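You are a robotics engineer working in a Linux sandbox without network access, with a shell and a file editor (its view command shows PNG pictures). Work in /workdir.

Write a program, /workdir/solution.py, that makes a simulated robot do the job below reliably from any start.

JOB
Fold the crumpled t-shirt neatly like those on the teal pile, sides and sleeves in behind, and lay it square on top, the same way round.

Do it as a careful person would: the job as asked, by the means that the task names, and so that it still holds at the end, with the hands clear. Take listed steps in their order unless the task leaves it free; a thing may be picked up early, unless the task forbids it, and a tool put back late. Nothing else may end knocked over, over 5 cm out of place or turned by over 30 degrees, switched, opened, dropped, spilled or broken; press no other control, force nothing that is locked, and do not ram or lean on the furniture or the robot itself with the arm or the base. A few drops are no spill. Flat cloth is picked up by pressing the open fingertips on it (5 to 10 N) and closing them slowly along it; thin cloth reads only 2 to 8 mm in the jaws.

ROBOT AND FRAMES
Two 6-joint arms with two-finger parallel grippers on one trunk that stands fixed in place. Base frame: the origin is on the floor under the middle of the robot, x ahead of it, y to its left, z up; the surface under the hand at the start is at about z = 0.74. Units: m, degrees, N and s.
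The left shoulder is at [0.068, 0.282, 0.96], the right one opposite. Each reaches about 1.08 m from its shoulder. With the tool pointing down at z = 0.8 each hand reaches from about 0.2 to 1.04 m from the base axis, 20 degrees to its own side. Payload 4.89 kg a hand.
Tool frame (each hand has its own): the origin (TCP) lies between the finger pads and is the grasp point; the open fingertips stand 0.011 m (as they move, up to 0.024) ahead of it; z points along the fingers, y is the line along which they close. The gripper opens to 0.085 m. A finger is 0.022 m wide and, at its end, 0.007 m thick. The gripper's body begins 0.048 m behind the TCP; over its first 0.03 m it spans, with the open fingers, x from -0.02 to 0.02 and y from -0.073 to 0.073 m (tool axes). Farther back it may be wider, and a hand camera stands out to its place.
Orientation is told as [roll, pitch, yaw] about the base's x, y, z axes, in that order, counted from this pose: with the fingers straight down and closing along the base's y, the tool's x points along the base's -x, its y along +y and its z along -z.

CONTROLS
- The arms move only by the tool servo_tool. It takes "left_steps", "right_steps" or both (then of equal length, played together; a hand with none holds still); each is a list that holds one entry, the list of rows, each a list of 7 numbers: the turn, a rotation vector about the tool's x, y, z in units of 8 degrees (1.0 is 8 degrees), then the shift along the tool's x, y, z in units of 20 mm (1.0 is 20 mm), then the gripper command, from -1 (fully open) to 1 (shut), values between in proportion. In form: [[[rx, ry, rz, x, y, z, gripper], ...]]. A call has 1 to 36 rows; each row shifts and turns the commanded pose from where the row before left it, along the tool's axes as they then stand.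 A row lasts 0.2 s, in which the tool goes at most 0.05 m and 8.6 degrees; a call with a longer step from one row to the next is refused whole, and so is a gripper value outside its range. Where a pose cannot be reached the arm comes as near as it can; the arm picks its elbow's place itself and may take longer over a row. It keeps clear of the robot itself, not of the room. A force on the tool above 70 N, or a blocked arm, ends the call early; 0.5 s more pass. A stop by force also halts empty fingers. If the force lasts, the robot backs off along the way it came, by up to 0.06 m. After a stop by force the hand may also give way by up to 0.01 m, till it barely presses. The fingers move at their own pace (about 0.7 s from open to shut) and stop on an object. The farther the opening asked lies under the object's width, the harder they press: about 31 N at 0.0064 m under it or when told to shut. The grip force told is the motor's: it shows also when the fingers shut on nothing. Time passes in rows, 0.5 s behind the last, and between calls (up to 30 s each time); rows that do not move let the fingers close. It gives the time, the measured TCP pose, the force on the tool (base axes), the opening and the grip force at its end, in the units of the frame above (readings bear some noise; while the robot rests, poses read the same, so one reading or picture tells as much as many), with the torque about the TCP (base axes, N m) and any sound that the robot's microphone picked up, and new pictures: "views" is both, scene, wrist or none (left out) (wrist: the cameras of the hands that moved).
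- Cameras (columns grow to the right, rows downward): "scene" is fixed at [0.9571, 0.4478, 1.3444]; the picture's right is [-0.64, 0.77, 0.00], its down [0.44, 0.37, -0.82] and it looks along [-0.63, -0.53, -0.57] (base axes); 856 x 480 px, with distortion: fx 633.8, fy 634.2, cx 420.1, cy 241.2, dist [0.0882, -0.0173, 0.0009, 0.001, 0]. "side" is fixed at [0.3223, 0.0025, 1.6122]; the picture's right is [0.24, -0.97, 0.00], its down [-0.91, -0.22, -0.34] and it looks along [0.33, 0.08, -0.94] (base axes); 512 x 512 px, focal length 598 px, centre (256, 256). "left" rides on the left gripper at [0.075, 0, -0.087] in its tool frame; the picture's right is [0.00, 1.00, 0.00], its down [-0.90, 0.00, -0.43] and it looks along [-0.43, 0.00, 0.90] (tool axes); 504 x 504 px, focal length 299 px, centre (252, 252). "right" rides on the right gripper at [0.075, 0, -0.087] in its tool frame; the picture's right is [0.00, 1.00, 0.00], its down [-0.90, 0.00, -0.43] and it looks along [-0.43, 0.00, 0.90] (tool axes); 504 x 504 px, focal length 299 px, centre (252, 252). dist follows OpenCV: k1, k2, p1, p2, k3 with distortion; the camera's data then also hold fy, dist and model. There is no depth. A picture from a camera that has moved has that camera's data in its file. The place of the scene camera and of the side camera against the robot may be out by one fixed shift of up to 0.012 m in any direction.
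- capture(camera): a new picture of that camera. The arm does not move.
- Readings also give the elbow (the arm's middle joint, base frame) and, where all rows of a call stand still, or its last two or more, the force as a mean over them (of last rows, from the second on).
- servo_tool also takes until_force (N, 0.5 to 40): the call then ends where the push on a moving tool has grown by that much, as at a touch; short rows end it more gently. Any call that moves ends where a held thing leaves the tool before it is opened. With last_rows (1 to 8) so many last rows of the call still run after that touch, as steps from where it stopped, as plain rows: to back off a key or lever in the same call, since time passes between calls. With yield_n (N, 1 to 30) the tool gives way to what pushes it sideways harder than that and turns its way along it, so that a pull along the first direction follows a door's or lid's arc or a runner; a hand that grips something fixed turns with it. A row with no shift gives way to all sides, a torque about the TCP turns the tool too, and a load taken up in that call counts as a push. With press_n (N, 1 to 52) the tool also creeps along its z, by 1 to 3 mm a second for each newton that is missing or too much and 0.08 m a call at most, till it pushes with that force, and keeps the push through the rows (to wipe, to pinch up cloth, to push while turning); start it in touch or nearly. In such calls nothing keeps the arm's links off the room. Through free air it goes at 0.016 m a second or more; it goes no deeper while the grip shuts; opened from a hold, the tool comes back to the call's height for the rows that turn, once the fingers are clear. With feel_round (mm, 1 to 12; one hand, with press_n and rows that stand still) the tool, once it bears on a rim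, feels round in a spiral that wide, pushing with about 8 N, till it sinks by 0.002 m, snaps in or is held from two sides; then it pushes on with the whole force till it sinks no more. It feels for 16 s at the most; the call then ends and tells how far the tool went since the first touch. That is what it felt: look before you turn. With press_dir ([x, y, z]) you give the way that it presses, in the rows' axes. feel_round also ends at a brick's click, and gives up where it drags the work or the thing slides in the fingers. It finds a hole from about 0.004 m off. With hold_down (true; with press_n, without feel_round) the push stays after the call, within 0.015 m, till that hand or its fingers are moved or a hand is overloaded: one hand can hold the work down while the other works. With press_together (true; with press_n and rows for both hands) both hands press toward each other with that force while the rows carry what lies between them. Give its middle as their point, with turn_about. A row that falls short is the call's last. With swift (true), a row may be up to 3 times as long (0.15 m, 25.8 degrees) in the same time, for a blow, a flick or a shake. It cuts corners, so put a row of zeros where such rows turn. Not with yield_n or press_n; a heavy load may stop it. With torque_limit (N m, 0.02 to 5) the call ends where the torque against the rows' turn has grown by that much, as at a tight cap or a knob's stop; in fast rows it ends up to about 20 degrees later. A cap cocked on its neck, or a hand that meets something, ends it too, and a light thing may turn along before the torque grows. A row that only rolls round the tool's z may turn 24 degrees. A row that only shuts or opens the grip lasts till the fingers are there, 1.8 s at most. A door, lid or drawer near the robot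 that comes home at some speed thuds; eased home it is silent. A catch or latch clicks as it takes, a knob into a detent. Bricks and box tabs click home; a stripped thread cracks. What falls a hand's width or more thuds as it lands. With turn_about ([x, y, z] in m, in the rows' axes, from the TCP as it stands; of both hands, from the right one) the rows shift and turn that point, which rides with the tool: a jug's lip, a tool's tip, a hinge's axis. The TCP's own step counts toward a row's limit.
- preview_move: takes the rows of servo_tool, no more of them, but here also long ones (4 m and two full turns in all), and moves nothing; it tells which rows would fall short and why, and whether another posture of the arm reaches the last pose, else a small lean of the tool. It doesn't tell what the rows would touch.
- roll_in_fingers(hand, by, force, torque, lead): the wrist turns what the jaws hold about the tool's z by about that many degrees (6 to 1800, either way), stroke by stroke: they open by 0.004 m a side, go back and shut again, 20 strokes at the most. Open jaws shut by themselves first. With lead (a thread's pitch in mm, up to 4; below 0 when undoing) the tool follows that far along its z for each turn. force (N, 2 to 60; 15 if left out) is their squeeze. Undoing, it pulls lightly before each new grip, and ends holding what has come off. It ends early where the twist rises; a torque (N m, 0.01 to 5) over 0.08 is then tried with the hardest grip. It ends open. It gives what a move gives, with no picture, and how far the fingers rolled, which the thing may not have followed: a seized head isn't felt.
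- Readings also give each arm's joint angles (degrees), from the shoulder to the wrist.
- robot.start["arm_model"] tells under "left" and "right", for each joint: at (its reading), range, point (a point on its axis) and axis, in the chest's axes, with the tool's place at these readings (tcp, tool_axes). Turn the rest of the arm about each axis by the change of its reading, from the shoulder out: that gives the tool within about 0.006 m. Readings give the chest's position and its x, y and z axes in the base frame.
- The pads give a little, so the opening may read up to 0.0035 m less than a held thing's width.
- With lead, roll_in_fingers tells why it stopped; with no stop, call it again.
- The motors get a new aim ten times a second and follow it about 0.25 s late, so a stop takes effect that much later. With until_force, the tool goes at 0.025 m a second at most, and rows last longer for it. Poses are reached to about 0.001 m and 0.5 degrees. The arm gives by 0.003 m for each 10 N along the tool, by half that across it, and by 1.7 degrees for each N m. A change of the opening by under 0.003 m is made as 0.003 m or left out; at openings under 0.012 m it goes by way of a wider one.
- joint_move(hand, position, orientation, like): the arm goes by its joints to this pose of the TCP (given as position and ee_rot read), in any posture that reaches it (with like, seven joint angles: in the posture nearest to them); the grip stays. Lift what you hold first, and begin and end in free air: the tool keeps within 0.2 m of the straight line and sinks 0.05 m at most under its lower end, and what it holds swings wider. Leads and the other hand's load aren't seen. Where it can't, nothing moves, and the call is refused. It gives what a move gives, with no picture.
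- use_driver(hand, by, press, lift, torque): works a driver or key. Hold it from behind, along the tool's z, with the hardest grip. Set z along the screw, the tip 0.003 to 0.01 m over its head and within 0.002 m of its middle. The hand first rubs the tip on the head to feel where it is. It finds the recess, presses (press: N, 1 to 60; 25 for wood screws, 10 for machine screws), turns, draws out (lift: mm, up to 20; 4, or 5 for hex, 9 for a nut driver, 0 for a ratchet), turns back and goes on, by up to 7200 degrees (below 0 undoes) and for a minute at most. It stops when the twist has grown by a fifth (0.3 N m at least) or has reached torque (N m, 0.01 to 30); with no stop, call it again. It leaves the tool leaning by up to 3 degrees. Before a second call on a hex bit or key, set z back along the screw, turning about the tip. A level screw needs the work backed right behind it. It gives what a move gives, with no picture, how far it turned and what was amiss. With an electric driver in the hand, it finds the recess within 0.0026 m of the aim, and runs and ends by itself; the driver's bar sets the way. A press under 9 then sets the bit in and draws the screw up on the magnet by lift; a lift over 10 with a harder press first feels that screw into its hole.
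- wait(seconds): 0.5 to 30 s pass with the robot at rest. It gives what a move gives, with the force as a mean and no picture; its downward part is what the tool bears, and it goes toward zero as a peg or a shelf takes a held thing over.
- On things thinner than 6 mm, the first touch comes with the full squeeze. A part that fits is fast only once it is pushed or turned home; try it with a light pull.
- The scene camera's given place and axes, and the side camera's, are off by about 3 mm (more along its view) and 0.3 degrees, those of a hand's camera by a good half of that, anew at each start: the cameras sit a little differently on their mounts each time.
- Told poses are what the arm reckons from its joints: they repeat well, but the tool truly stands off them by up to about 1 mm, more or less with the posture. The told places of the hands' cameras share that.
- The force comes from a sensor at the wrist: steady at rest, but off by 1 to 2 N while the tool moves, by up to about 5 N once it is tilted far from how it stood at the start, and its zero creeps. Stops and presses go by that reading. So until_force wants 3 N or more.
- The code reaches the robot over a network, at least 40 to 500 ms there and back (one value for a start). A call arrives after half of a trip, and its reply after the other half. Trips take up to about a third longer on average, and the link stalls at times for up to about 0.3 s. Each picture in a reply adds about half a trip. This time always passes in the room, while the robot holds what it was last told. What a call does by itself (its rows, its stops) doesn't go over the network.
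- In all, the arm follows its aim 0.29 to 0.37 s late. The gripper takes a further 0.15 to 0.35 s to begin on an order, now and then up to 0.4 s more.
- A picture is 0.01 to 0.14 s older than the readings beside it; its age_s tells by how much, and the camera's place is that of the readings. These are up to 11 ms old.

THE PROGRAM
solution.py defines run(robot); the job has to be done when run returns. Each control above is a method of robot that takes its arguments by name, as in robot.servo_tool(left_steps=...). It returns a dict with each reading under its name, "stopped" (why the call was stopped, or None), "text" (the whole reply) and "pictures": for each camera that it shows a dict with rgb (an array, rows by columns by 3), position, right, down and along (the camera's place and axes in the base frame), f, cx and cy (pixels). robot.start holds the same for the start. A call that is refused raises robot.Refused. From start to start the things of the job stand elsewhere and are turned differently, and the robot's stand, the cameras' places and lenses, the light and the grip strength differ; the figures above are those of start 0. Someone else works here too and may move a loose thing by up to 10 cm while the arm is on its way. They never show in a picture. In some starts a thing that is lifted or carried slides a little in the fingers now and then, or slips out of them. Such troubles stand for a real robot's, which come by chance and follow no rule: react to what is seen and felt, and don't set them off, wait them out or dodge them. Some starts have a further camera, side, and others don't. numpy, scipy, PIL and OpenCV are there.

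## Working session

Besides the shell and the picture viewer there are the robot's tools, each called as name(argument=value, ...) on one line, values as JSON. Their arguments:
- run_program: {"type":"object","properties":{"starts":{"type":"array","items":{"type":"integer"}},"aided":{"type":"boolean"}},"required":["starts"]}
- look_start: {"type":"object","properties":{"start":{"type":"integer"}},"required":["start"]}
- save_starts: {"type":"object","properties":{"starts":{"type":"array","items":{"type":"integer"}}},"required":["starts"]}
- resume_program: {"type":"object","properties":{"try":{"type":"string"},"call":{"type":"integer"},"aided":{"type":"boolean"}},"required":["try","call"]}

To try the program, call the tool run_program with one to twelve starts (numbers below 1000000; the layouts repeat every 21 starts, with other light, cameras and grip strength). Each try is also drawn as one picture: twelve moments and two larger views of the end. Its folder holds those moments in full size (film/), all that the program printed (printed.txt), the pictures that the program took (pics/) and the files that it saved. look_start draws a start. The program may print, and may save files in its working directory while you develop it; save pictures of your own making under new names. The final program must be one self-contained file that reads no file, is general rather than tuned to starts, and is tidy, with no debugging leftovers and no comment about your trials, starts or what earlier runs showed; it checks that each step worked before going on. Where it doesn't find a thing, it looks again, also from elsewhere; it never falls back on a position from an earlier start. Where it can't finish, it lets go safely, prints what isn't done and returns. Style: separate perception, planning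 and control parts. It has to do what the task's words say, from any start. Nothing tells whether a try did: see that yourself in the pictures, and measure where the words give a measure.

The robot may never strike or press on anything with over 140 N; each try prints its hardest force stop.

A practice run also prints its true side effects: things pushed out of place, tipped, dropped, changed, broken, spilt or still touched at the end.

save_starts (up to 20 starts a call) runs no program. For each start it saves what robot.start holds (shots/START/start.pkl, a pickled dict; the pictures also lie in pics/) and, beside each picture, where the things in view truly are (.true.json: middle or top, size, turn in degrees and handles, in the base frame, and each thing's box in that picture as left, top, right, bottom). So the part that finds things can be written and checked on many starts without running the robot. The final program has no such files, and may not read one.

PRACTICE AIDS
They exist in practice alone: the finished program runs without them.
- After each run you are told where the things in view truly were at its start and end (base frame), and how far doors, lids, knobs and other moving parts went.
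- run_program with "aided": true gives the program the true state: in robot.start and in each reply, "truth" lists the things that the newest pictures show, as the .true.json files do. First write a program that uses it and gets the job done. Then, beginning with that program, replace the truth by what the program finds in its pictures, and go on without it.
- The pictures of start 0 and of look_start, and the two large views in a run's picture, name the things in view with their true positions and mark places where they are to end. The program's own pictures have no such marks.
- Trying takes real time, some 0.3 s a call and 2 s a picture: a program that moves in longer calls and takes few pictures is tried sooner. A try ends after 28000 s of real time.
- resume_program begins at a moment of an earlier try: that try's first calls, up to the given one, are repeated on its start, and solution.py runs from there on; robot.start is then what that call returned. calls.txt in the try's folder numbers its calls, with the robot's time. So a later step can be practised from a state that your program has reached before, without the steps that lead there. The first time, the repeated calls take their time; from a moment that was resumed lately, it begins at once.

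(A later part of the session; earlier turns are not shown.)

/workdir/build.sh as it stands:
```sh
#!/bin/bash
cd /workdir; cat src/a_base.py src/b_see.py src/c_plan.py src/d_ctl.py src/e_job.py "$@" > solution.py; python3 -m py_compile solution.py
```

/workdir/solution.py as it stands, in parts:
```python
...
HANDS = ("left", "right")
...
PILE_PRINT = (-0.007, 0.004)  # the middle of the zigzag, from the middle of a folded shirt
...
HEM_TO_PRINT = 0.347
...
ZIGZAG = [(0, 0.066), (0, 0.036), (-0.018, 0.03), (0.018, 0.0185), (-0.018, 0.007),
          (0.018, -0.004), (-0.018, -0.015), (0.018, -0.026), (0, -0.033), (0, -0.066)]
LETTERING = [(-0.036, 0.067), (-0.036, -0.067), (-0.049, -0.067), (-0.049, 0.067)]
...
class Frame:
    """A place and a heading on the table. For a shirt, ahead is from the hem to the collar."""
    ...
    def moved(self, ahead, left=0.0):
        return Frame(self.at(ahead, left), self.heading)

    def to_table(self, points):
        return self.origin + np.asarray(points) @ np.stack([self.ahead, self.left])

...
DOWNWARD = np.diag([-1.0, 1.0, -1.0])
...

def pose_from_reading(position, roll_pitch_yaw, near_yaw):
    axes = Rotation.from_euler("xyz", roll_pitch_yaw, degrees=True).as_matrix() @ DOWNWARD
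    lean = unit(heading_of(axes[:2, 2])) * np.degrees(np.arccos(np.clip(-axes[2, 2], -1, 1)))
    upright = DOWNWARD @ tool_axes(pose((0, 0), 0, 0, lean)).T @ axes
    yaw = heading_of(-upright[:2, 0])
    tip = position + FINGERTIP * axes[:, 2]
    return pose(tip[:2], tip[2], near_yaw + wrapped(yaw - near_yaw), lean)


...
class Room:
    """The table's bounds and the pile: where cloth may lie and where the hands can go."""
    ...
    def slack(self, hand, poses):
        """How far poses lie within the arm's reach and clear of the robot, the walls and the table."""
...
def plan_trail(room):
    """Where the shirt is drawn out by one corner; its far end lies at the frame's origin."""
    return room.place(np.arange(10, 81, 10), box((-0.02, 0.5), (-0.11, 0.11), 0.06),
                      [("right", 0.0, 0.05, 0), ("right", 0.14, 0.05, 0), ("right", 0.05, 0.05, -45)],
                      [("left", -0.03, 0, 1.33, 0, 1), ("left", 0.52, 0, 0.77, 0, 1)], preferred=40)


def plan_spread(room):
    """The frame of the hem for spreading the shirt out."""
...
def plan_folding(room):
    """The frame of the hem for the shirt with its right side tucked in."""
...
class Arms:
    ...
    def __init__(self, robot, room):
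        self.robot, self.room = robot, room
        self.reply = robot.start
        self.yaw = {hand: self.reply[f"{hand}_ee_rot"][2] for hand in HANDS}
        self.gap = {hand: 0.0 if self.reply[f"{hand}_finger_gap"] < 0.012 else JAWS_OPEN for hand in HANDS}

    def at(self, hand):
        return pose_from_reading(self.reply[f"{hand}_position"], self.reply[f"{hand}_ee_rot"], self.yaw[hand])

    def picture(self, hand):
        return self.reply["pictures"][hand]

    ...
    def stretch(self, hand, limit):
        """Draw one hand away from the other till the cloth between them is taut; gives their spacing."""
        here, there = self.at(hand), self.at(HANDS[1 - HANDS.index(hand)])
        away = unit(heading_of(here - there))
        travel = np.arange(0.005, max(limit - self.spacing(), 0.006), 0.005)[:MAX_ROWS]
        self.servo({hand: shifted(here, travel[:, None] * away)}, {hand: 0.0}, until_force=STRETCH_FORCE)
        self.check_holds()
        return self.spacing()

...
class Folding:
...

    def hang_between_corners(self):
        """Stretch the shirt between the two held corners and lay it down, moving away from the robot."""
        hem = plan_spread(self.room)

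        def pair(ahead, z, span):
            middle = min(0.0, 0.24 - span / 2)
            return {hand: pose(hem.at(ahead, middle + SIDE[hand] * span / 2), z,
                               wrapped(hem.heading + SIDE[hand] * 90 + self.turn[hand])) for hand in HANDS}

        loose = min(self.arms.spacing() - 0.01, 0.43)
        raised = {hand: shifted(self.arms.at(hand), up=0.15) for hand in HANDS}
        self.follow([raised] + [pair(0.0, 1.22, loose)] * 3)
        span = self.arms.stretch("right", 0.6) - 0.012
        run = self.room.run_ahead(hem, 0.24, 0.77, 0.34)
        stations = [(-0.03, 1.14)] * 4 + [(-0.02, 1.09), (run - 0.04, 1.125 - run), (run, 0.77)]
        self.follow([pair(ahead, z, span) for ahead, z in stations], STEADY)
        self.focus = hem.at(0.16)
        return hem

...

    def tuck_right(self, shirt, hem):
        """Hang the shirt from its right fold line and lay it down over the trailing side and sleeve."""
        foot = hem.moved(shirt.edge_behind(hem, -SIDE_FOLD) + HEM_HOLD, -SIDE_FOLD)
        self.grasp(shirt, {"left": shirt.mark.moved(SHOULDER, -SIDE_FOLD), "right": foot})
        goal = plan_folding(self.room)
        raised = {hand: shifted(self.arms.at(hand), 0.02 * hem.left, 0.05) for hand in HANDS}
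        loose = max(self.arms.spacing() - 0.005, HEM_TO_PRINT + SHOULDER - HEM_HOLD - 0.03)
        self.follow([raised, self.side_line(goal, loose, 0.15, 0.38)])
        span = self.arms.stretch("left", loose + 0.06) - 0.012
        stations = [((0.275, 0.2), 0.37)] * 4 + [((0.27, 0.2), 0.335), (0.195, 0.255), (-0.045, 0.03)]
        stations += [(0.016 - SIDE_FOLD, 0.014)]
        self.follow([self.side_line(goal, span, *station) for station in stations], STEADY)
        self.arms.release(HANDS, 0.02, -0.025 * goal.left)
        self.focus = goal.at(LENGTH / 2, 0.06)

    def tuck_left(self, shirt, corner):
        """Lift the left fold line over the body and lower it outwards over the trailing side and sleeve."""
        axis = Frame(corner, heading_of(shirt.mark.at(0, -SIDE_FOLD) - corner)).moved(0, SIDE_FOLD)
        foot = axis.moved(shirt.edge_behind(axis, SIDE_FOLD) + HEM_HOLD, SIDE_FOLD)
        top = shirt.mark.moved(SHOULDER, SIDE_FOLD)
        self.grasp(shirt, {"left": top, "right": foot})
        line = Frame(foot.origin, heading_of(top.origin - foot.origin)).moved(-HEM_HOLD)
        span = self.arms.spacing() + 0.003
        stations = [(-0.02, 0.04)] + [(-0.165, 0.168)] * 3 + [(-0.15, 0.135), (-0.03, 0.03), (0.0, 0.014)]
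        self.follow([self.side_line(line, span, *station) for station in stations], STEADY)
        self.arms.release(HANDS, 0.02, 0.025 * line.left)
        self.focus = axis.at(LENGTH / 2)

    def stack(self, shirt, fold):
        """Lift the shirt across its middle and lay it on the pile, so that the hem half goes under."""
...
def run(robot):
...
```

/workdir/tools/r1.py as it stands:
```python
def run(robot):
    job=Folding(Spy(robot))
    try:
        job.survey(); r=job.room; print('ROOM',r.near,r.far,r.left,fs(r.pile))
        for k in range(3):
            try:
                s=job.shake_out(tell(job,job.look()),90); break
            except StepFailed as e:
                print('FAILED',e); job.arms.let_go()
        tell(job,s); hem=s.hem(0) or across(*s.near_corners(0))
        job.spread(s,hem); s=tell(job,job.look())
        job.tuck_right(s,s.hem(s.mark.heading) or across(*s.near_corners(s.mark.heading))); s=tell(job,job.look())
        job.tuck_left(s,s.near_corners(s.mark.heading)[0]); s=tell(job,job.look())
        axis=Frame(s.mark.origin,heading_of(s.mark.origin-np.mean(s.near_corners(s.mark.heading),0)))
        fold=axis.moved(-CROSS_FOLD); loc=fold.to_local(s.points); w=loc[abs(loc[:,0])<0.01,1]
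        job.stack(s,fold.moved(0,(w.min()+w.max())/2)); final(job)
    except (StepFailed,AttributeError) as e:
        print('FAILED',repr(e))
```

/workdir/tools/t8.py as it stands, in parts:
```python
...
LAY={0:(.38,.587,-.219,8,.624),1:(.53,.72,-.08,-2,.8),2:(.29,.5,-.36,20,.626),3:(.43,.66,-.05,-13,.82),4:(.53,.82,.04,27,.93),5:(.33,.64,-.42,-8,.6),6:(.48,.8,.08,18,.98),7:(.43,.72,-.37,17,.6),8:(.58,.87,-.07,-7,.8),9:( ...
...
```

```bash
cd /workdir; cat > tools/fake.py <<'E'
"""kinematic stand-in with scripted shirt states: python3 tools/fake.py [layouts]"""
import sys,io,contextlib
exec(open('solution.py').read())
exec([l for l in open('tools/t8.py') if l.startswith('LAY=')][0])
FLAT=[(0,.174),(.275,.174),(.272,.215),(.357,.255),(.407,.147),(.447,.065),(.459,.05),(.447,0)]
def outline(r,l):
    P=FLAT+[(a,-b) for a,b in FLAT[::-1]]
    return np.array([(a,np.clip(b,-r,l)) for a,b in P])
class Fake:
    class Refused(Exception): pass
    def __init__(s,lay):
        x0,px,py,a,w=lay; s.room=Room(x0,x0+.76,w,Frame((px,py),a)); s.t=0; s.worst=[]
        s.p={'left':np.array([.6,.32,1.0]),'right':np.array([.54,-.15,1.05])}; s.R={h:DOWNWARD.copy() for h in HANDS}; s.g={h:.085 for h in HANDS}; s.yaw={h:0 for h in HANDS}
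        c=Frame((px+.03,py+.33),0); s.poly=c.to_table([(0,.146),(.1,.04),(.08,-.12),(-.03,-.1),(-.12,0)]); s.mark=None; s.start=s.rep([])
    def pic(s,h):
        R=s.R[h]; c=dict(position=s.p[h]+R@[.075,0,-.087],right=R[:,1],down=R@[-.9026,0,-.4305],along=R@[-.4305,0,.9026],f=299.,cx=252.,cy=252.)
        im=np.full((504,504,3),(150,110,60),np.uint8); r=s.room
        def px(P,z):
            d=np.column_stack([P,np.full(len(P),z)])-c['position']; k=np.maximum(d@c['along'],0.02)
            return np.int32(np.stack([252+299*(d@c['right'])/k,252+299*(d@c['down'])/k],1)*4)
        def dense(P): P=np.array(P); return np.vstack([np.linspace(a,b,30) for a,b in zip(P,np.roll(P,-1,0))])
        def ink(m,z):
            cv2.polylines(im,[px(m.to_table(ZIGZAG),z)],False,(220,220,210),3,cv2.LINE_AA,2); cv2.fillPoly(im,[px(m.to_table(LETTERING),z)],(200,210,200),cv2.LINE_AA,2)
        cv2.fillPoly(im,[px(dense([(r.near,r.left),(r.far,r.left),(r.far,r.left-1.26),(r.near,r.left-1.26)]),.74)],(200,195,180),8,2)
        cv2.fillPoly(im,[px(dense(s.poly),.745)],(55,120,122),8,2)
        if s.mark: ink(s.mark,.745)
        cv2.fillPoly(im,[px(dense(r.pile.to_table([(.11,.1),(.11,-.1),(-.12,-.1),(-.12,.1)])),.779)],(55,120,122),8,2); ink(r.pile.moved(*PILE_PRINT),.779)
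        c['rgb']=im; return c
    def rep(s,cams):
        d={'t':round(s.t,1),'stopped':None,'text':'','pictures':{c:s.pic(c) for c in cams}}
        for h in HANDS: d.update({h+'_position':s.p[h].round(4).tolist(),h+'_ee_rot':Rotation.from_matrix(s.R[h]@DOWNWARD).as_euler('xyz',degrees=True).round(1).tolist(),h+'_force':[0,0,0],h+'_finger_gap':max(s.g[h],.003)})
        return d
    def servo_tool(s,**k):
        H=[h for h in HANDS if h+'_steps' in k]
        for h in H:
            rows=k[h+'_steps'][0]; assert 1<=len(rows)<=36; m=1
            if 'until_force' in k: rows=rows[:6]
            for r in rows:
                r=np.array(r); assert np.linalg.norm(r[3:6])*.02<=0.05 and np.linalg.norm(r[:3])*8<=8.6 and abs(r[6])<=1,r
                s.p[h]=s.p[h]+s.R[h]@r[3:6]*.02; s.R[h]=s.R[h]@Rotation.from_rotvec(r[:3]*8,degrees=True).as_matrix(); s.g[h]=(1-r[6])*.0425
                q=pose_from_reading(s.p[h],Rotation.from_matrix(s.R[h]@DOWNWARD).as_euler('xyz',degrees=True),s.yaw[h]); s.yaw[h]=q[3]
                v=s.room.slack(h,q)
                if v<m: m,w=v,q
            if m<0.002: print('LOW',h,round(float(m),3),w.round(2))
        s.t+=0.2*len(rows)+.7
        return s.rep(H if k.get('views') else [])
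def after(name,fn):
    old=getattr(Folding,name)
    def new(self,*a,**k):
        r=old(self,*a,**k); fn(self); return r
    setattr(Folding,name,new)
def lay(f,r,l,mark=True): W.poly=f.to_table(outline(r,l)); W.mark=f.moved(HEM_TO_PRINT) if mark else None
def cone(j): W.poly=plan_trail(j.room).to_table([(.54,0),(.2,.1),(.05,0),(.2,-.1)])
after('trail',cone)
after('hang_between_corners',lambda j:lay(plan_spread(j.room).moved(0.02),1,1,False))
after('spread',lambda j:lay(plan_spread(j.room),1,1))
after('tuck_right',lambda j:lay(plan_folding(j.room),.103,1))
after('tuck_left',lambda j:lay(plan_folding(j.room),.103,.103))
verbose='-v' in sys.argv
for k in [int(a) for a in sys.argv[1:] if a!='-v'] or LAY:
    W=Fake(LAY[k]); out=io.StringIO()
    try:
        with contextlib.redirect_stdout(out): run(W)
    finally:
        L=out.getvalue().split('\n'); print('== layout',k,'t',round(W.t))
        for i,l in enumerate(L):
            if verbose: print(l[:190])
            elif l.startswith('LOW'): print(l,'@',next(m for m in L[i:]+['[ ?'] if m[:1]=='[').split()[1])
            elif 'FAILED' in l: print(l)
E
python3 tools/fake.py -v 0
```

```text
== layout 0 t 145
[1] survey t=2.7 real=0 l [0.672, 0.36, 1.305] [0, 5, 0] F0 g85.0 | r [0.672, -0.26, 1.305] [0, 5, 0] F0 g85.0 
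ROOM 0.3780000000000002 1.144000000000001 0.6260000000000012 ([0.587, -0.219], 8.0)
[2] look t=4.8 real=0 l [0.612, 0.112, 1.305] [0, 3, 0] F0 g85.0 | r [0.662, -0.219, 1.175] [0, 10, 0] F0 g85.0 
SHIRT area 0.035 whole True mark None hem None corners [[0.502, 0.106], [0.6, 0.236]] pile ([0.587, -0.219], 8.0)
[3] shake_out/new/trail/grasp_corner/grasp t=8.9 real=1 l [0.618, 0.229, 0.868] [0, 0, 94] F0 g40.0 | r [0.662, -0.219, 1.175] [0, 10, 0] F0 g85.0 
[4] shake_out/new/trail/grasp_corner/grasp/pinch t=10.2 real=1 l [0.618, 0.229, 0.768] [0, 0, 94] F0 g40.0 | r [0.662, -0.219, 1.175] [0, 10, 0] F0 g85.0 
[5] shake_out/new/trail/grasp_corner/grasp/pinch/press t=12.1 real=1 l [0.618, 0.229, 0.768] [0, 0, 94] F0 g3.0 | r [0.662, -0.219, 1.175] [0, 10, 0] F0 g85.0 
[6] shake_out/new/trail t=20.0 real=1 l [0.77, 0.322, 0.944] [0, 0, 40] F0 g3.0 | r [0.662, -0.219, 1.175] [0, 10, 0] F0 g85.0 
[7] shake_out/new/trail t=21.7 real=1 l [0.876, 0.41, 0.795] [0, 0, 40] F0 g3.0 | r [0.662, -0.219, 1.175] [0, 10, 0] F0 g85.0 
[8] shake_out/look t=24.4 real=1 l [0.876, 0.41, 0.795] [0, 0, 40] F0 g3.0 | r [0.514, 0.05, 1.305] [0, -2, 0] F0 g85.0 
[9] shake_out/look t=25.7 real=1 l [0.876, 0.41, 0.795] [0, 0, 40] F0 g3.0 | r [0.496, 0.05, 1.365] [0, -10, 0] F0 g85.0 
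[10] shake_out/grasp_corner/grasp t=29.0 real=2 l [0.876, 0.41, 0.795] [0, 0, 40] F0 g3.0 | r [0.539, 0.127, 0.868] [0, 0, 42] F0 g40.0 
[11] shake_out/grasp_corner/grasp/pinch t=30.3 real=2 l [0.876, 0.41, 0.795] [0, 0, 40] F0 g3.0 | r [0.539, 0.127, 0.768] [0, 0, 42] F0 g40.0 
[12] shake_out/grasp_corner/grasp/pinch/press t=32.2 real=2 l [0.876, 0.41, 0.795] [0, 0, 40] F0 g3.0 | r [0.539, 0.127, 0.768] [0, 0, 42] F0 g3.0 
[13] shake_out/new/hang_between_corners t=37.1 real=2 l [0.388, 0.381, 1.245] [0, 0, 90] F0 g3.0 | r [0.388, -0.049, 1.245] [0, 0, 90] F0 g3.0 
[14] shake_out/new/hang_between_corners/stretch t=39.0 real=2 l [0.388, 0.381, 1.245] [0, 0, 90] F0 g3.0 | r [0.388, -0.079, 1.245] [0, 0, 90] F0 g3.0 
[15] shake_out/new/hang_between_corners t=44.9 real=2 l [0.728, 0.39, 0.795] [0, 0, 90] F0 g3.0 | r [0.728, -0.058, 0.795] [0, 0, 90] F0 g3.0 
[16] shake_out/release t=47.0 real=2 l [0.728, 0.39, 0.795] [0, 0, 90] F0 g3.0 | r [0.728, -0.058, 0.885] [0, 0, 90] F0 g35.0 
[17] shake_out/look t=51.1 real=2 l [0.728, 0.39, 0.795] [0, 0, 90] F0 g3.0 | r [0.519, 0.05, 1.305] [0, 1, 0] F0 g85.0 
[18] shake_out/look t=52.4 real=3 l [0.728, 0.39, 0.795] [0, 0, 90] F0 g3.0 | r [0.463, 0.05, 1.365] [0, -8, 0] F0 g85.0 
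[19] shake_out/release t=54.5 real=3 l [0.728, 0.39, 0.885] [0, 0, 90] F0 g35.0 | r [0.463, 0.05, 1.365] [0, -8, 0] F0 g85.0 
SHIRT area 0.164 whole True mark None hem ([0.41, 0.166], 0.0) corners [[0.41, -0.006], [0.41, 0.338]] pile ([0.587, -0.219], 8.0)
[20] new/spread/grasp t=57.8 real=3 l [0.423, 0.318, 0.868] [0, 0, 0] F0 g40.0 | r [0.423, 0.014, 0.868] [0, 0, 0] F0 g40.0 
[21] new/spread/grasp/pinch t=59.1 real=3 l [0.423, 0.318, 0.768] [0, 0, 0] F0 g40.0 | r [0.423, 0.014, 0.768] [0, 0, 0] F0 g40.0 
[22] new/spread/grasp/pinch/press t=61.0 real=3 l [0.423, 0.318, 0.768] [0, 0, 0] F0 g3.0 | r [0.423, 0.014, 0.768] [0, 0, 0] F0 g3.0 
[23] new/spread t=64.7 real=3 l [0.628, 0.298, 1.264] [0, 0, 0] F0 g3.0 | r [0.626, 0.033, 1.264] [3, -4, 0] F0 g3.0 
[24] new/spread/stretch t=66.6 real=3 l [0.628, 0.298, 1.264] [0, 0, 0] F0 g3.0 | r [0.626, 0.003, 1.264] [3, -4, 0] F0 g3.0 
[25] new/spread t=74.5 real=3 l [0.401, 0.308, 0.781] [0, 0, 0] F0 g3.0 | r [0.401, 0.024, 0.781] [0, 0, 0] F0 g3.0 
[26] new/spread t=75.4 real=3 l [0.401, 0.308, 0.768] [0, 0, 0] F0 g3.0 | r [0.401, 0.024, 0.768] [0, 0, 0] F0 g3.0 
[27] new/spread/unpinch/press t=77.3 real=3 l [0.401, 0.308, 0.768] [0, 0, 0] F0 g44.0 | r [0.401, 0.024, 0.768] [0, 0, 0] F0 g44.0 
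[28] new/spread/unpinch t=78.4 real=3 l [0.401, 0.308, 0.848] [0, 0, 0] F0 g44.0 | r [0.401, 0.024, 0.848] [0, 0, 0] F0 g44.0 
[29] look t=81.7 real=4 l [0.64, 0.166, 1.305] [0, 5, 0] F0 g85.0 | r [0.661, -0.219, 1.175] [0, 10, 0] F0 g85.0 
SHIRT area 0.164 whole True mark ([0.736, 0.166], -0.5) hem ([0.39, 0.166], 0.0) corners [[0.39, -0.006], [0.39, 0.338]] pile ([0.588, -0.219], 8.5)
[30] new/tuck_right/grasp t=85.0 real=4 l [0.785, 0.065, 0.868] [0, 0, 0] F0 g40.0 | r [0.41, 0.065, 0.868] [0, 0, 0] F0 g40.0 
[31] new/tuck_right/grasp/pinch t=86.3 real=4 l [0.785, 0.064, 0.768] [0, 0, 0] F0 g40.0 | r [0.41, 0.065, 0.768] [0, 0, 0] F0 g40.0 
[32] new/tuck_right/grasp/pinch/press t=88.2 real=4 l [0.785, 0.064, 0.768] [0, 0, 0] F0 g3.0 | r [0.41, 0.065, 0.768] [0, 0, 0] F0 g3.0 
[33] new/tuck_right t=91.1 real=4 l [0.838, 0.257, 1.145] [-1, -5, 0] F0 g3.0 | r [0.47, 0.256, 1.145] [0, 0, 0] F0 g3.0 
[34] new/tuck_right/stretch t=93.0 real=4 l [0.868, 0.257, 1.145] [-1, -5, 0] F0 g3.0 | r [0.47, 0.256, 1.145] [0, 0, 0] F0 g3.0 
[35] new/tuck_right t=99.1 real=4 l [0.858, 0.021, 0.779] [0, 0, 0] F0 g3.0 | r [0.47, 0.021, 0.779] [0, 0, 0] F0 g3.0 
[36] new/tuck_right/release t=101.2 real=4 l [0.856, -0.003, 0.869] [-2, -4, 0] F0 g20.0 | r [0.47, -0.004, 0.869] [0, 0, 0] F0 g20.0 
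[37] look t=104.5 real=4 l [0.648, 0.166, 1.305] [0, 1, 0] F0 g85.0 | r [0.662, -0.219, 1.174] [0, 10, 0] F0 g85.0 
SHIRT area 0.127 whole True mark ([0.796, 0.106], 0.5) hem None corners [[0.452, 0.004], [0.452, 0.28]] pile ([0.588, -0.219], 8.5)
[38] new/tuck_left/grasp t=107.8 real=5 l [0.845, 0.207, 0.868] [0, 0, 0] F0 g40.0 | r [0.472, 0.206, 0.868] [0, 0, 0] F0 g40.0 
[39] new/tuck_left/grasp/pinch t=109.1 real=5 l [0.845, 0.208, 0.768] [0, 0, 0] F0 g40.0 | r [0.472, 0.206, 0.768] [0, 0, 0] F0 g40.0 
[40] new/tuck_left/grasp/pinch/press t=111.0 real=5 l [0.845, 0.208, 0.768] [0, 0, 0] F0 g3.0 | r [0.472, 0.206, 0.768] [0, 0, 0] F0 g3.0 
[41] new/tuck_left t=115.5 real=5 l [0.848, 0.207, 0.779] [0, 0, 0] F0 g3.0 | r [0.472, 0.206, 0.779] [0, 0, 0] F0 g3.0 
[42] new/tuck_left/release t=117.6 real=5 l [0.848, 0.232, 0.869] [0, 0, 0] F0 g20.0 | r [0.472, 0.231, 0.869] [0, 0, 0] F0 g20.0 
[43] look t=121.5 real=5 l [0.631, 0.106, 1.305] [0, 0, 0] F0 g85.0 | r [0.662, -0.219, 1.174] [0, 10, 0] F0 g85.0 
SHIRT area 0.092 whole True mark ([0.794, 0.106], -0.5) hem None corners [[0.45, 0.004], [0.45, 0.208]] pile ([0.587, -0.219], 8.0)
[44] stack/grasp t=125.6 real=5 l [0.672, 0.181, 0.868] [0, 0, -90] F0 g50.0 | r [0.672, 0.031, 0.868] [0, 0, 90] F0 g50.0 
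[45] stack/grasp/pinch t=126.9 real=5 l [0.672, 0.181, 0.768] [0, 0, -90] F0 g50.0 | r [0.672, 0.031, 0.768] [0, 0, 90] F0 g50.0 
[46] stack/grasp/pinch/press t=128.8 real=5 l [0.672, 0.181, 0.768] [0, 0, -90] F0 g3.0 | r [0.672, 0.031, 0.768] [0, 0, 90] F0 g3.0 
[47] stack t=133.9 real=5 l [0.704, -0.125, 1.066] [3, -4, -82] F0 g3.0 | r [0.727, -0.275, 1.066] [0, 0, 98] F0 g3.0 
[48] stack t=138.4 real=6 l [0.46, -0.161, 0.817] [45, 0, -82] F0 g3.0 | r [0.483, -0.309, 0.818] [-40, 0, 98] F0 g3.0 
[49] stack/release t=140.7 real=6 l [0.431, -0.165, 0.907] [45, 0, -82] F0 g22.0 | r [0.457, -0.312, 0.911] [-30, 2, 98] F0 g22.0 
[50] final t=144.8 real=6 l [0.5, 0.231, 1.125] [0, 0, 0] F0 g85.0 | r [0.662, -0.219, 1.125] [0, 10, 0] F0 g85.0 
```

```bash
cd /workdir; ls; wc -l src/*.py tools/r1.py; cat src/a_base.py src/b_see.py
```

```text
__pycache__
build.sh
layouts.pkl
pics
runs
shots
solution.py
src
start0
tools
view
  125 src/a_base.py
  196 src/b_see.py
  159 src/c_plan.py
  141 src/d_ctl.py
  210 src/e_job.py
   18 src/z_dev.py
   18 tools/r1.py
  867 total
"""Unfold a crumpled t-shirt, fold it like those on the pile and lay it on top.

The shirt is shaken out by hanging it from its corners and laid face up. Its sides are tucked in
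behind; it is then lifted across its middle and laid on the pile, so that the hem half goes under.
Before every step the hand cameras look at the shirt, and its state decides which step comes next.
Units are metres and degrees; headings are counted from the base's x towards its y.
"""
import cv2
import numpy as np
from scipy.spatial.transform import Rotation

HANDS = ("left", "right")
SIDE = {"left": 1, "right": -1}
FINGERTIP = 0.025           # ahead of the TCP, with the jaws nearly shut

TABLE_Z = 0.74
PILE_Z = 0.781              # top of the pile
PILE_HALF = (0.122, 0.108)  # half length and half width of a folded shirt
PILE_PRINT = (-0.007, 0.004)  # the middle of the zigzag, from the middle of a folded shirt

BODY_HALF = 0.174           # half width of the shirt's body
SLEEVE_HALF = 0.255         # half span of its sleeves
HEM_TO_PRINT = 0.347
PRINT_TO_COLLAR = 0.112
LENGTH = HEM_TO_PRINT + PRINT_TO_COLLAR
SIDE_FOLD = 0.101           # the side folds, from the shirt's middle line
CROSS_FOLD = 0.122          # the cross fold, below the zigzag
SHOULDER = 0.05             # where a side fold is held, above the zigzag

ZIGZAG = [(0, 0.066), (0, 0.036), (-0.018, 0.03), (0.018, 0.0185), (-0.018, 0.007),
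          (0.018, -0.004), (-0.018, -0.015), (0.018, -0.026), (0, -0.033), (0, -0.066)]
LETTERING = [(-0.036, 0.067), (-0.036, -0.067), (-0.049, -0.067), (-0.049, 0.067)]


class StepFailed(Exception):
    """A step did not go as planned; the shirt has to be looked at again."""


# ------------------------------------------------------------------------------------------------
# Geometry
# ------------------------------------------------------------------------------------------------

def unit(heading):
    angle = np.radians(heading)
    return np.stack([np.cos(angle), np.sin(angle)], -1)


def heading_of(vector):
    return np.degrees(np.arctan2(vector[..., 1], vector[..., 0]))


def wrapped(angle, period=360):
    return (angle + period / 2) % period - period / 2


def distance(a, b):
    return np.linalg.norm(np.subtract(a, b), axis=-1)


def box(ahead, left, spacing):
    """A grid of (ahead, left) points that fills a rectangle."""
    steps = [np.linspace(low, high, int(abs(high - low) / spacing) + 2) for low, high in (ahead, left)]
    return np.stack(np.meshgrid(*steps), -1).reshape(-1, 2)


class Frame:
    """A place and a heading on the table. For a shirt, ahead is from the hem to the collar."""

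    def __init__(self, origin, heading):
        self.origin = np.asarray(origin, float)
        self.heading = heading
        self.ahead = unit(heading)
        self.left = unit(heading + 90)

    def at(self, ahead, left=0.0):
        return self.origin + ahead * self.ahead + left * self.left

    def moved(self, ahead, left=0.0):
        return Frame(self.at(ahead, left), self.heading)

    def to_table(self, points):
        return self.origin + np.asarray(points) @ np.stack([self.ahead, self.left])

    def to_local(self, points):
        return (points - self.origin) @ np.stack([self.ahead, self.left]).T


def across(right, left):
    """The frame midway between a right and a left point."""
    return Frame((right + left) / 2, heading_of(left - right) - 90)


def pose(point, z, yaw=0.0, lean=(0.0, 0.0)):
    """A tool pose: x, y, z of the fingertips, yaw, and the fingers' lean (a level vector, in degrees).

    The fingers close across the yaw; the camera is on the side that the yaw points away from.
    """
    point, lean = np.asarray(point, float), np.asarray(lean, float)
    parts = point[..., 0], point[..., 1], z, yaw, lean[..., 0], lean[..., 1]
    return np.stack(np.broadcast_arrays(*parts), -1)


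def shifted(start, level=(0.0, 0.0), up=0.0):
    return start + pose(level, up)


DOWNWARD = np.diag([-1.0, 1.0, -1.0])


def tool_axes(poses):
    flat = np.reshape(poses, (-1, 6))
    lean = Rotation.from_rotvec(flat[:, [5, 4, 3]] * [1, -1, 0], degrees=True)
    yaw = Rotation.from_rotvec(flat[:, [5, 4, 3]] * [0, 0, 1], degrees=True)
    return ((lean * yaw).as_matrix() @ DOWNWARD).reshape(*np.shape(poses)[:-1], 3, 3)


def pose_from_reading(position, roll_pitch_yaw, near_yaw):
    axes = Rotation.from_euler("xyz", roll_pitch_yaw, degrees=True).as_matrix() @ DOWNWARD
    lean = unit(heading_of(axes[:2, 2])) * np.degrees(np.arccos(np.clip(-axes[2, 2], -1, 1)))
    upright = DOWNWARD @ tool_axes(pose((0, 0), 0, 0, lean)).T @ axes
    yaw = heading_of(-upright[:2, 0])
    tip = position + FINGERTIP * axes[:, 2]
    return pose(tip[:2], tip[2], near_yaw + wrapped(yaw - near_yaw), lean)


# ------------------------------------------------------------------------------------------------
# Perception
# ------------------------------------------------------------------------------------------------

CELL = 0.002
GRID_XS = np.arange(0.1, 1.4, CELL)
GRID_YS = np.arange(-0.8, 1.1, CELL)
GRID = np.stack(np.meshgrid(GRID_XS, GRID_YS, indexing="ij"), -1).astype(np.float32)
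FINGERTIP_ROW = 283         # a hand camera sees its own fingers below this row
PRINT_SCORE = 0.75          # least correlation that counts as the whole print


def disc(radius):
    size = 2 * round(radius / CELL) + 1
    return cv2.getStructuringElement(cv2.MORPH_ELLIPSE, (size, size))


def morphed(mask, operation, radius):
    return cv2.morphologyEx(mask.astype(np.uint8), operation, disc(radius)) > 0


def blobs(mask):
    """The connected parts of a mask, as an image of labels and the area of each label."""
    _, labels, stats, _ = cv2.connectedComponentsWithStats(mask.astype(np.uint8), connectivity=4)
    areas = stats[:, cv2.CC_STAT_AREA] * CELL ** 2
    areas[0] = 0
    return labels, areas


def sample(mask, points):
    index = np.rint((points - GRID[0, 0]) / CELL).astype(int)
    index = np.clip(index, 0, np.subtract(mask.shape, 1))
    return mask[index[..., 0], index[..., 1]]


class TopView:
    """A hand camera's picture as a map of one level plane, with the cloth and its print marked."""

    def __init__(self, picture, height, jaws_open=True):
        self.eye = np.asarray(picture["position"])
        self.height = height
        rays = np.dstack([GRID, np.full(GRID.shape[:2], height)]) - self.eye
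        depth = np.maximum(rays @ picture["along"], 1e-3)
        column = picture["cx"] + picture["f"] * (rays @ picture["right"]) / depth
        row = picture["cy"] + picture["f"] * (rays @ picture["down"]) / depth
        rows, columns = picture["rgb"].shape[:2]
        between_fingers = jaws_open & (abs(column - columns / 2) < 80) & (row < 430)
        self.seen = ((column > 1) & (column < columns - 2) & (row > 1)
                     & ((row < FINGERTIP_ROW) | between_fingers))

        smooth = cv2.GaussianBlur(picture["rgb"].astype(np.float32), (0, 0), 0.8)
        mapped = cv2.remap(smooth, column.astype(np.float32), row.astype(np.float32), cv2.INTER_LINEAR)
        red, green, blue = np.moveaxis(mapped + 1, -1, 0)
        redness = 2 * red / (green + blue)
        self.blueness = blue / green
        teal = self.seen & (redness < 0.7) & (abs(self.blueness - 1.05) < 0.22) & (green > 12)
        teal = morphed(teal, cv2.MORPH_OPEN, CELL)
        labels, areas = blobs(self.seen & ~teal)
        self.cloth = self.seen & (areas[labels] < 0.007)
        inner = morphed(self.cloth, cv2.MORPH_ERODE, 0.006)
        self.ink = (np.clip((redness - 0.58) / 0.35, 0, 1) * inner).astype(np.float32)

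    def pile_shadow(self, pile, margin=0.012):
        """The cells that the pile covers or hides."""
        corners = pile.to_table(box(*[(-half - margin, half + margin) for half in PILE_HALF], 1.0))
        scales = [(self.eye[2] - self.height) / (self.eye[2] - z) for z in (TABLE_Z, PILE_Z)]
        points = np.vstack([self.eye[:2] + scale * (corners - self.eye[:2]) for scale in scales])
        hull = cv2.convexHull(np.rint((points - GRID[0, 0]) / CELL)[:, ::-1].astype(np.int32))
        return cv2.fillConvexPoly(np.zeros(GRID.shape[:2], np.uint8), hull, 1) > 0

    def differs_from(self, other, point, radius):
        """Whether the cloth or its print round a point lies otherwise than in another view."""
        region = self.seen & other.seen & (distance(GRID, point) < radius)
        change = morphed((self.cloth != other.cloth) & region, cv2.MORPH_OPEN, 0.007)
        return change.sum() * CELL ** 2 > 0.0004


def print_template(heading, half=42):
    frame = Frame((0, 0), heading)
    image = np.zeros((2 * half + 1, 2 * half + 1), np.uint8)
    zigzag, lettering = (np.rint(16 * (frame.to_table(shape)[:, ::-1] / CELL + half)).astype(np.int32)
                         for shape in (ZIGZAG, LETTERING))
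    cv2.polylines(image, [zigzag], False, 255, 2, cv2.LINE_AA, 4)
    cv2.fillConvexPoly(image, lettering, 200, cv2.LINE_AA, 4)
    return cv2.GaussianBlur(image.astype(np.float32), (0, 0), 1.2)


def find_print(view, region):
    """The frame of the print (at the middle of the zigzag) within a region of a view, or None."""
    ink = view.ink * region
    cells = np.argwhere(ink > 0.5)
    if len(cells) * CELL ** 2 < 0.0006:
        return None
    low, high = cells.min(0), cells.max(0) + 1
    border = 60
    patch = np.pad(ink[low[0]:high[0], low[1]:high[1]], border)
    patch = cv2.GaussianBlur(patch, (0, 0), 1.2) + np.indices(patch.shape).sum(0) % 2 * np.float32(0.05)

    def match(heading):
        template = print_template(heading)
        scores = cv2.matchTemplate(patch.astype(np.float32), template, cv2.TM_CCOEFF_NORMED)
        _, score, _, (column, row) = cv2.minMaxLoc(scores)
        cell = low - border + (row, column) + len(template) // 2
        return score, heading, *(GRID[0, 0] + cell * CELL)

    coarse = max(map(match, np.arange(-180.0, 180, 5)))[1]
    score, heading, x, y = max(map(match, coarse + np.arange(-4, 4.1, 0.5)))
    return Frame((x, y), heading) if score > PRINT_SCORE else None


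def find_pile(picture, near=None, jaws_open=True):
    """The frame of the pile's top, or None. It is a print with a folded shirt's outline round it."""
    view = TopView(picture, PILE_Z - 0.002, jaws_open)
    region = view.seen if near is None else distance(GRID, near.origin) < 0.2
    length, width = PILE_HALF
    inside = box((0.03 - length, length - 0.035), (0.025 - width, width - 0.025), 0.01)
    beyond = box((-length - 0.045, -length - 0.03), (-width, width), 0.01)
    for _ in range(2):
        mark = find_print(view, region)
        if mark is None:
            break
        pile = mark.moved(-PILE_PRINT[0], -PILE_PRINT[1])
        filled = sample(view.cloth | ~view.seen, pile.to_table(inside)).mean()
        if filled > 0.97 and sample(view.cloth, pile.to_table(beyond)).mean() < 0.6:
            return pile
        region = region & (distance(GRID, mark.origin) > 0.09)
    return None


def find_table(picture, inside):
    """The near, far and left bounds of the table, traced from a point on it."""
    view = TopView(picture, TABLE_Z)
    bare = view.seen & ~morphed(view.cloth, cv2.MORPH_DILATE, 0.012)
    tint = np.median(view.blueness[bare & (distance(GRID, inside) < 0.2)])
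    off_table = bare & (view.blueness < 0.86 * tint)

    def bound(axis, way, half_band):
        band = abs(GRID[..., 1 - axis] - inside[1 - axis]) < half_band
        seen, off = ((mask & band).sum(1 - axis) for mask in (view.seen, off_table))
        coordinates = (GRID_XS, GRID_YS)[axis]
        ends = coordinates[(way * (coordinates - inside[axis]) > 0) & (off >= 0.6 * seen)]
        return way * np.min(way * ends, initial=np.max(way * coordinates))

    return bound(0, -1, 0.25), bound(0, 1, 0.25), bound(1, 1, 0.1)


class Shirt:
    """The loose shirt as one picture shows it."""

    def __init__(self, picture, pile):
        self.view = TopView(picture, TABLE_Z + 0.005)
        loose = morphed(self.view.cloth & ~self.view.pile_shadow(pile), cv2.MORPH_OPEN, 0.004)
        labels, areas = blobs(loose)
        self.area = areas.max()
        self.found = self.area > 0.002
        if not self.found:
            return
        self.mask = labels == areas.argmax()
        self.points = GRID[self.mask].astype(float)
        self.middle = self.points.mean(0)
        self.whole = not (morphed(self.mask, cv2.MORPH_DILATE, 0.006) & ~self.view.seen).any()
        self.mark = find_print(self.view, self.mask)

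    def cover(self, frame, ahead, left):
        """The share of a rectangle that the shirt covers."""
        return sample(self.mask, frame.to_table(box(ahead, left, 0.004))).mean()

    def tip(self, scores):
        """The corner with the highest score, heading into the cloth."""
        corner = self.points[np.argmax(scores)]
        inward = self.points[distance(self.points, corner) < 0.045].mean(0) - corner
        return Frame(corner, heading_of(inward))

    def near_corners(self, heading):
        """The right and the left corner of the end that lies away from a heading."""
        return [self.points[np.argmax(self.points @ unit(heading + side * 140))] for side in (-1, 1)]

    def hem(self, heading, width=2 * BODY_HALF, tolerance=0.035):
        """The frame of a straight, square-cornered end of about this width, or None."""
        right, left = self.near_corners(heading)
        right, left = self.near_corners(across(right, left).heading)
        frame, half = across(right, left), distance(right, left) / 2
        if abs(2 * half - width) > tolerance:
            return None
        filled = self.cover(frame, (0.012, 0.05), (0.025 - half, half - 0.025))
        beyond = self.cover(frame, (-0.04, -0.018), (-half, half))
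        beside = max(self.cover(frame, (0, 0.05), (side * (half + 0.025), side * (half + 0.04)))
                     for side in (-1, 1))
        return frame if filled > 0.9 and beyond < 0.1 and beside < 0.2 else None

    def edge_behind(self, frame, left):
        """How far ahead in a frame the cloth begins, on a line at this distance to the left."""
        local = frame.to_local(self.points)
        return local[abs(local[:, 1] - left) < 0.02, 0].min()
```

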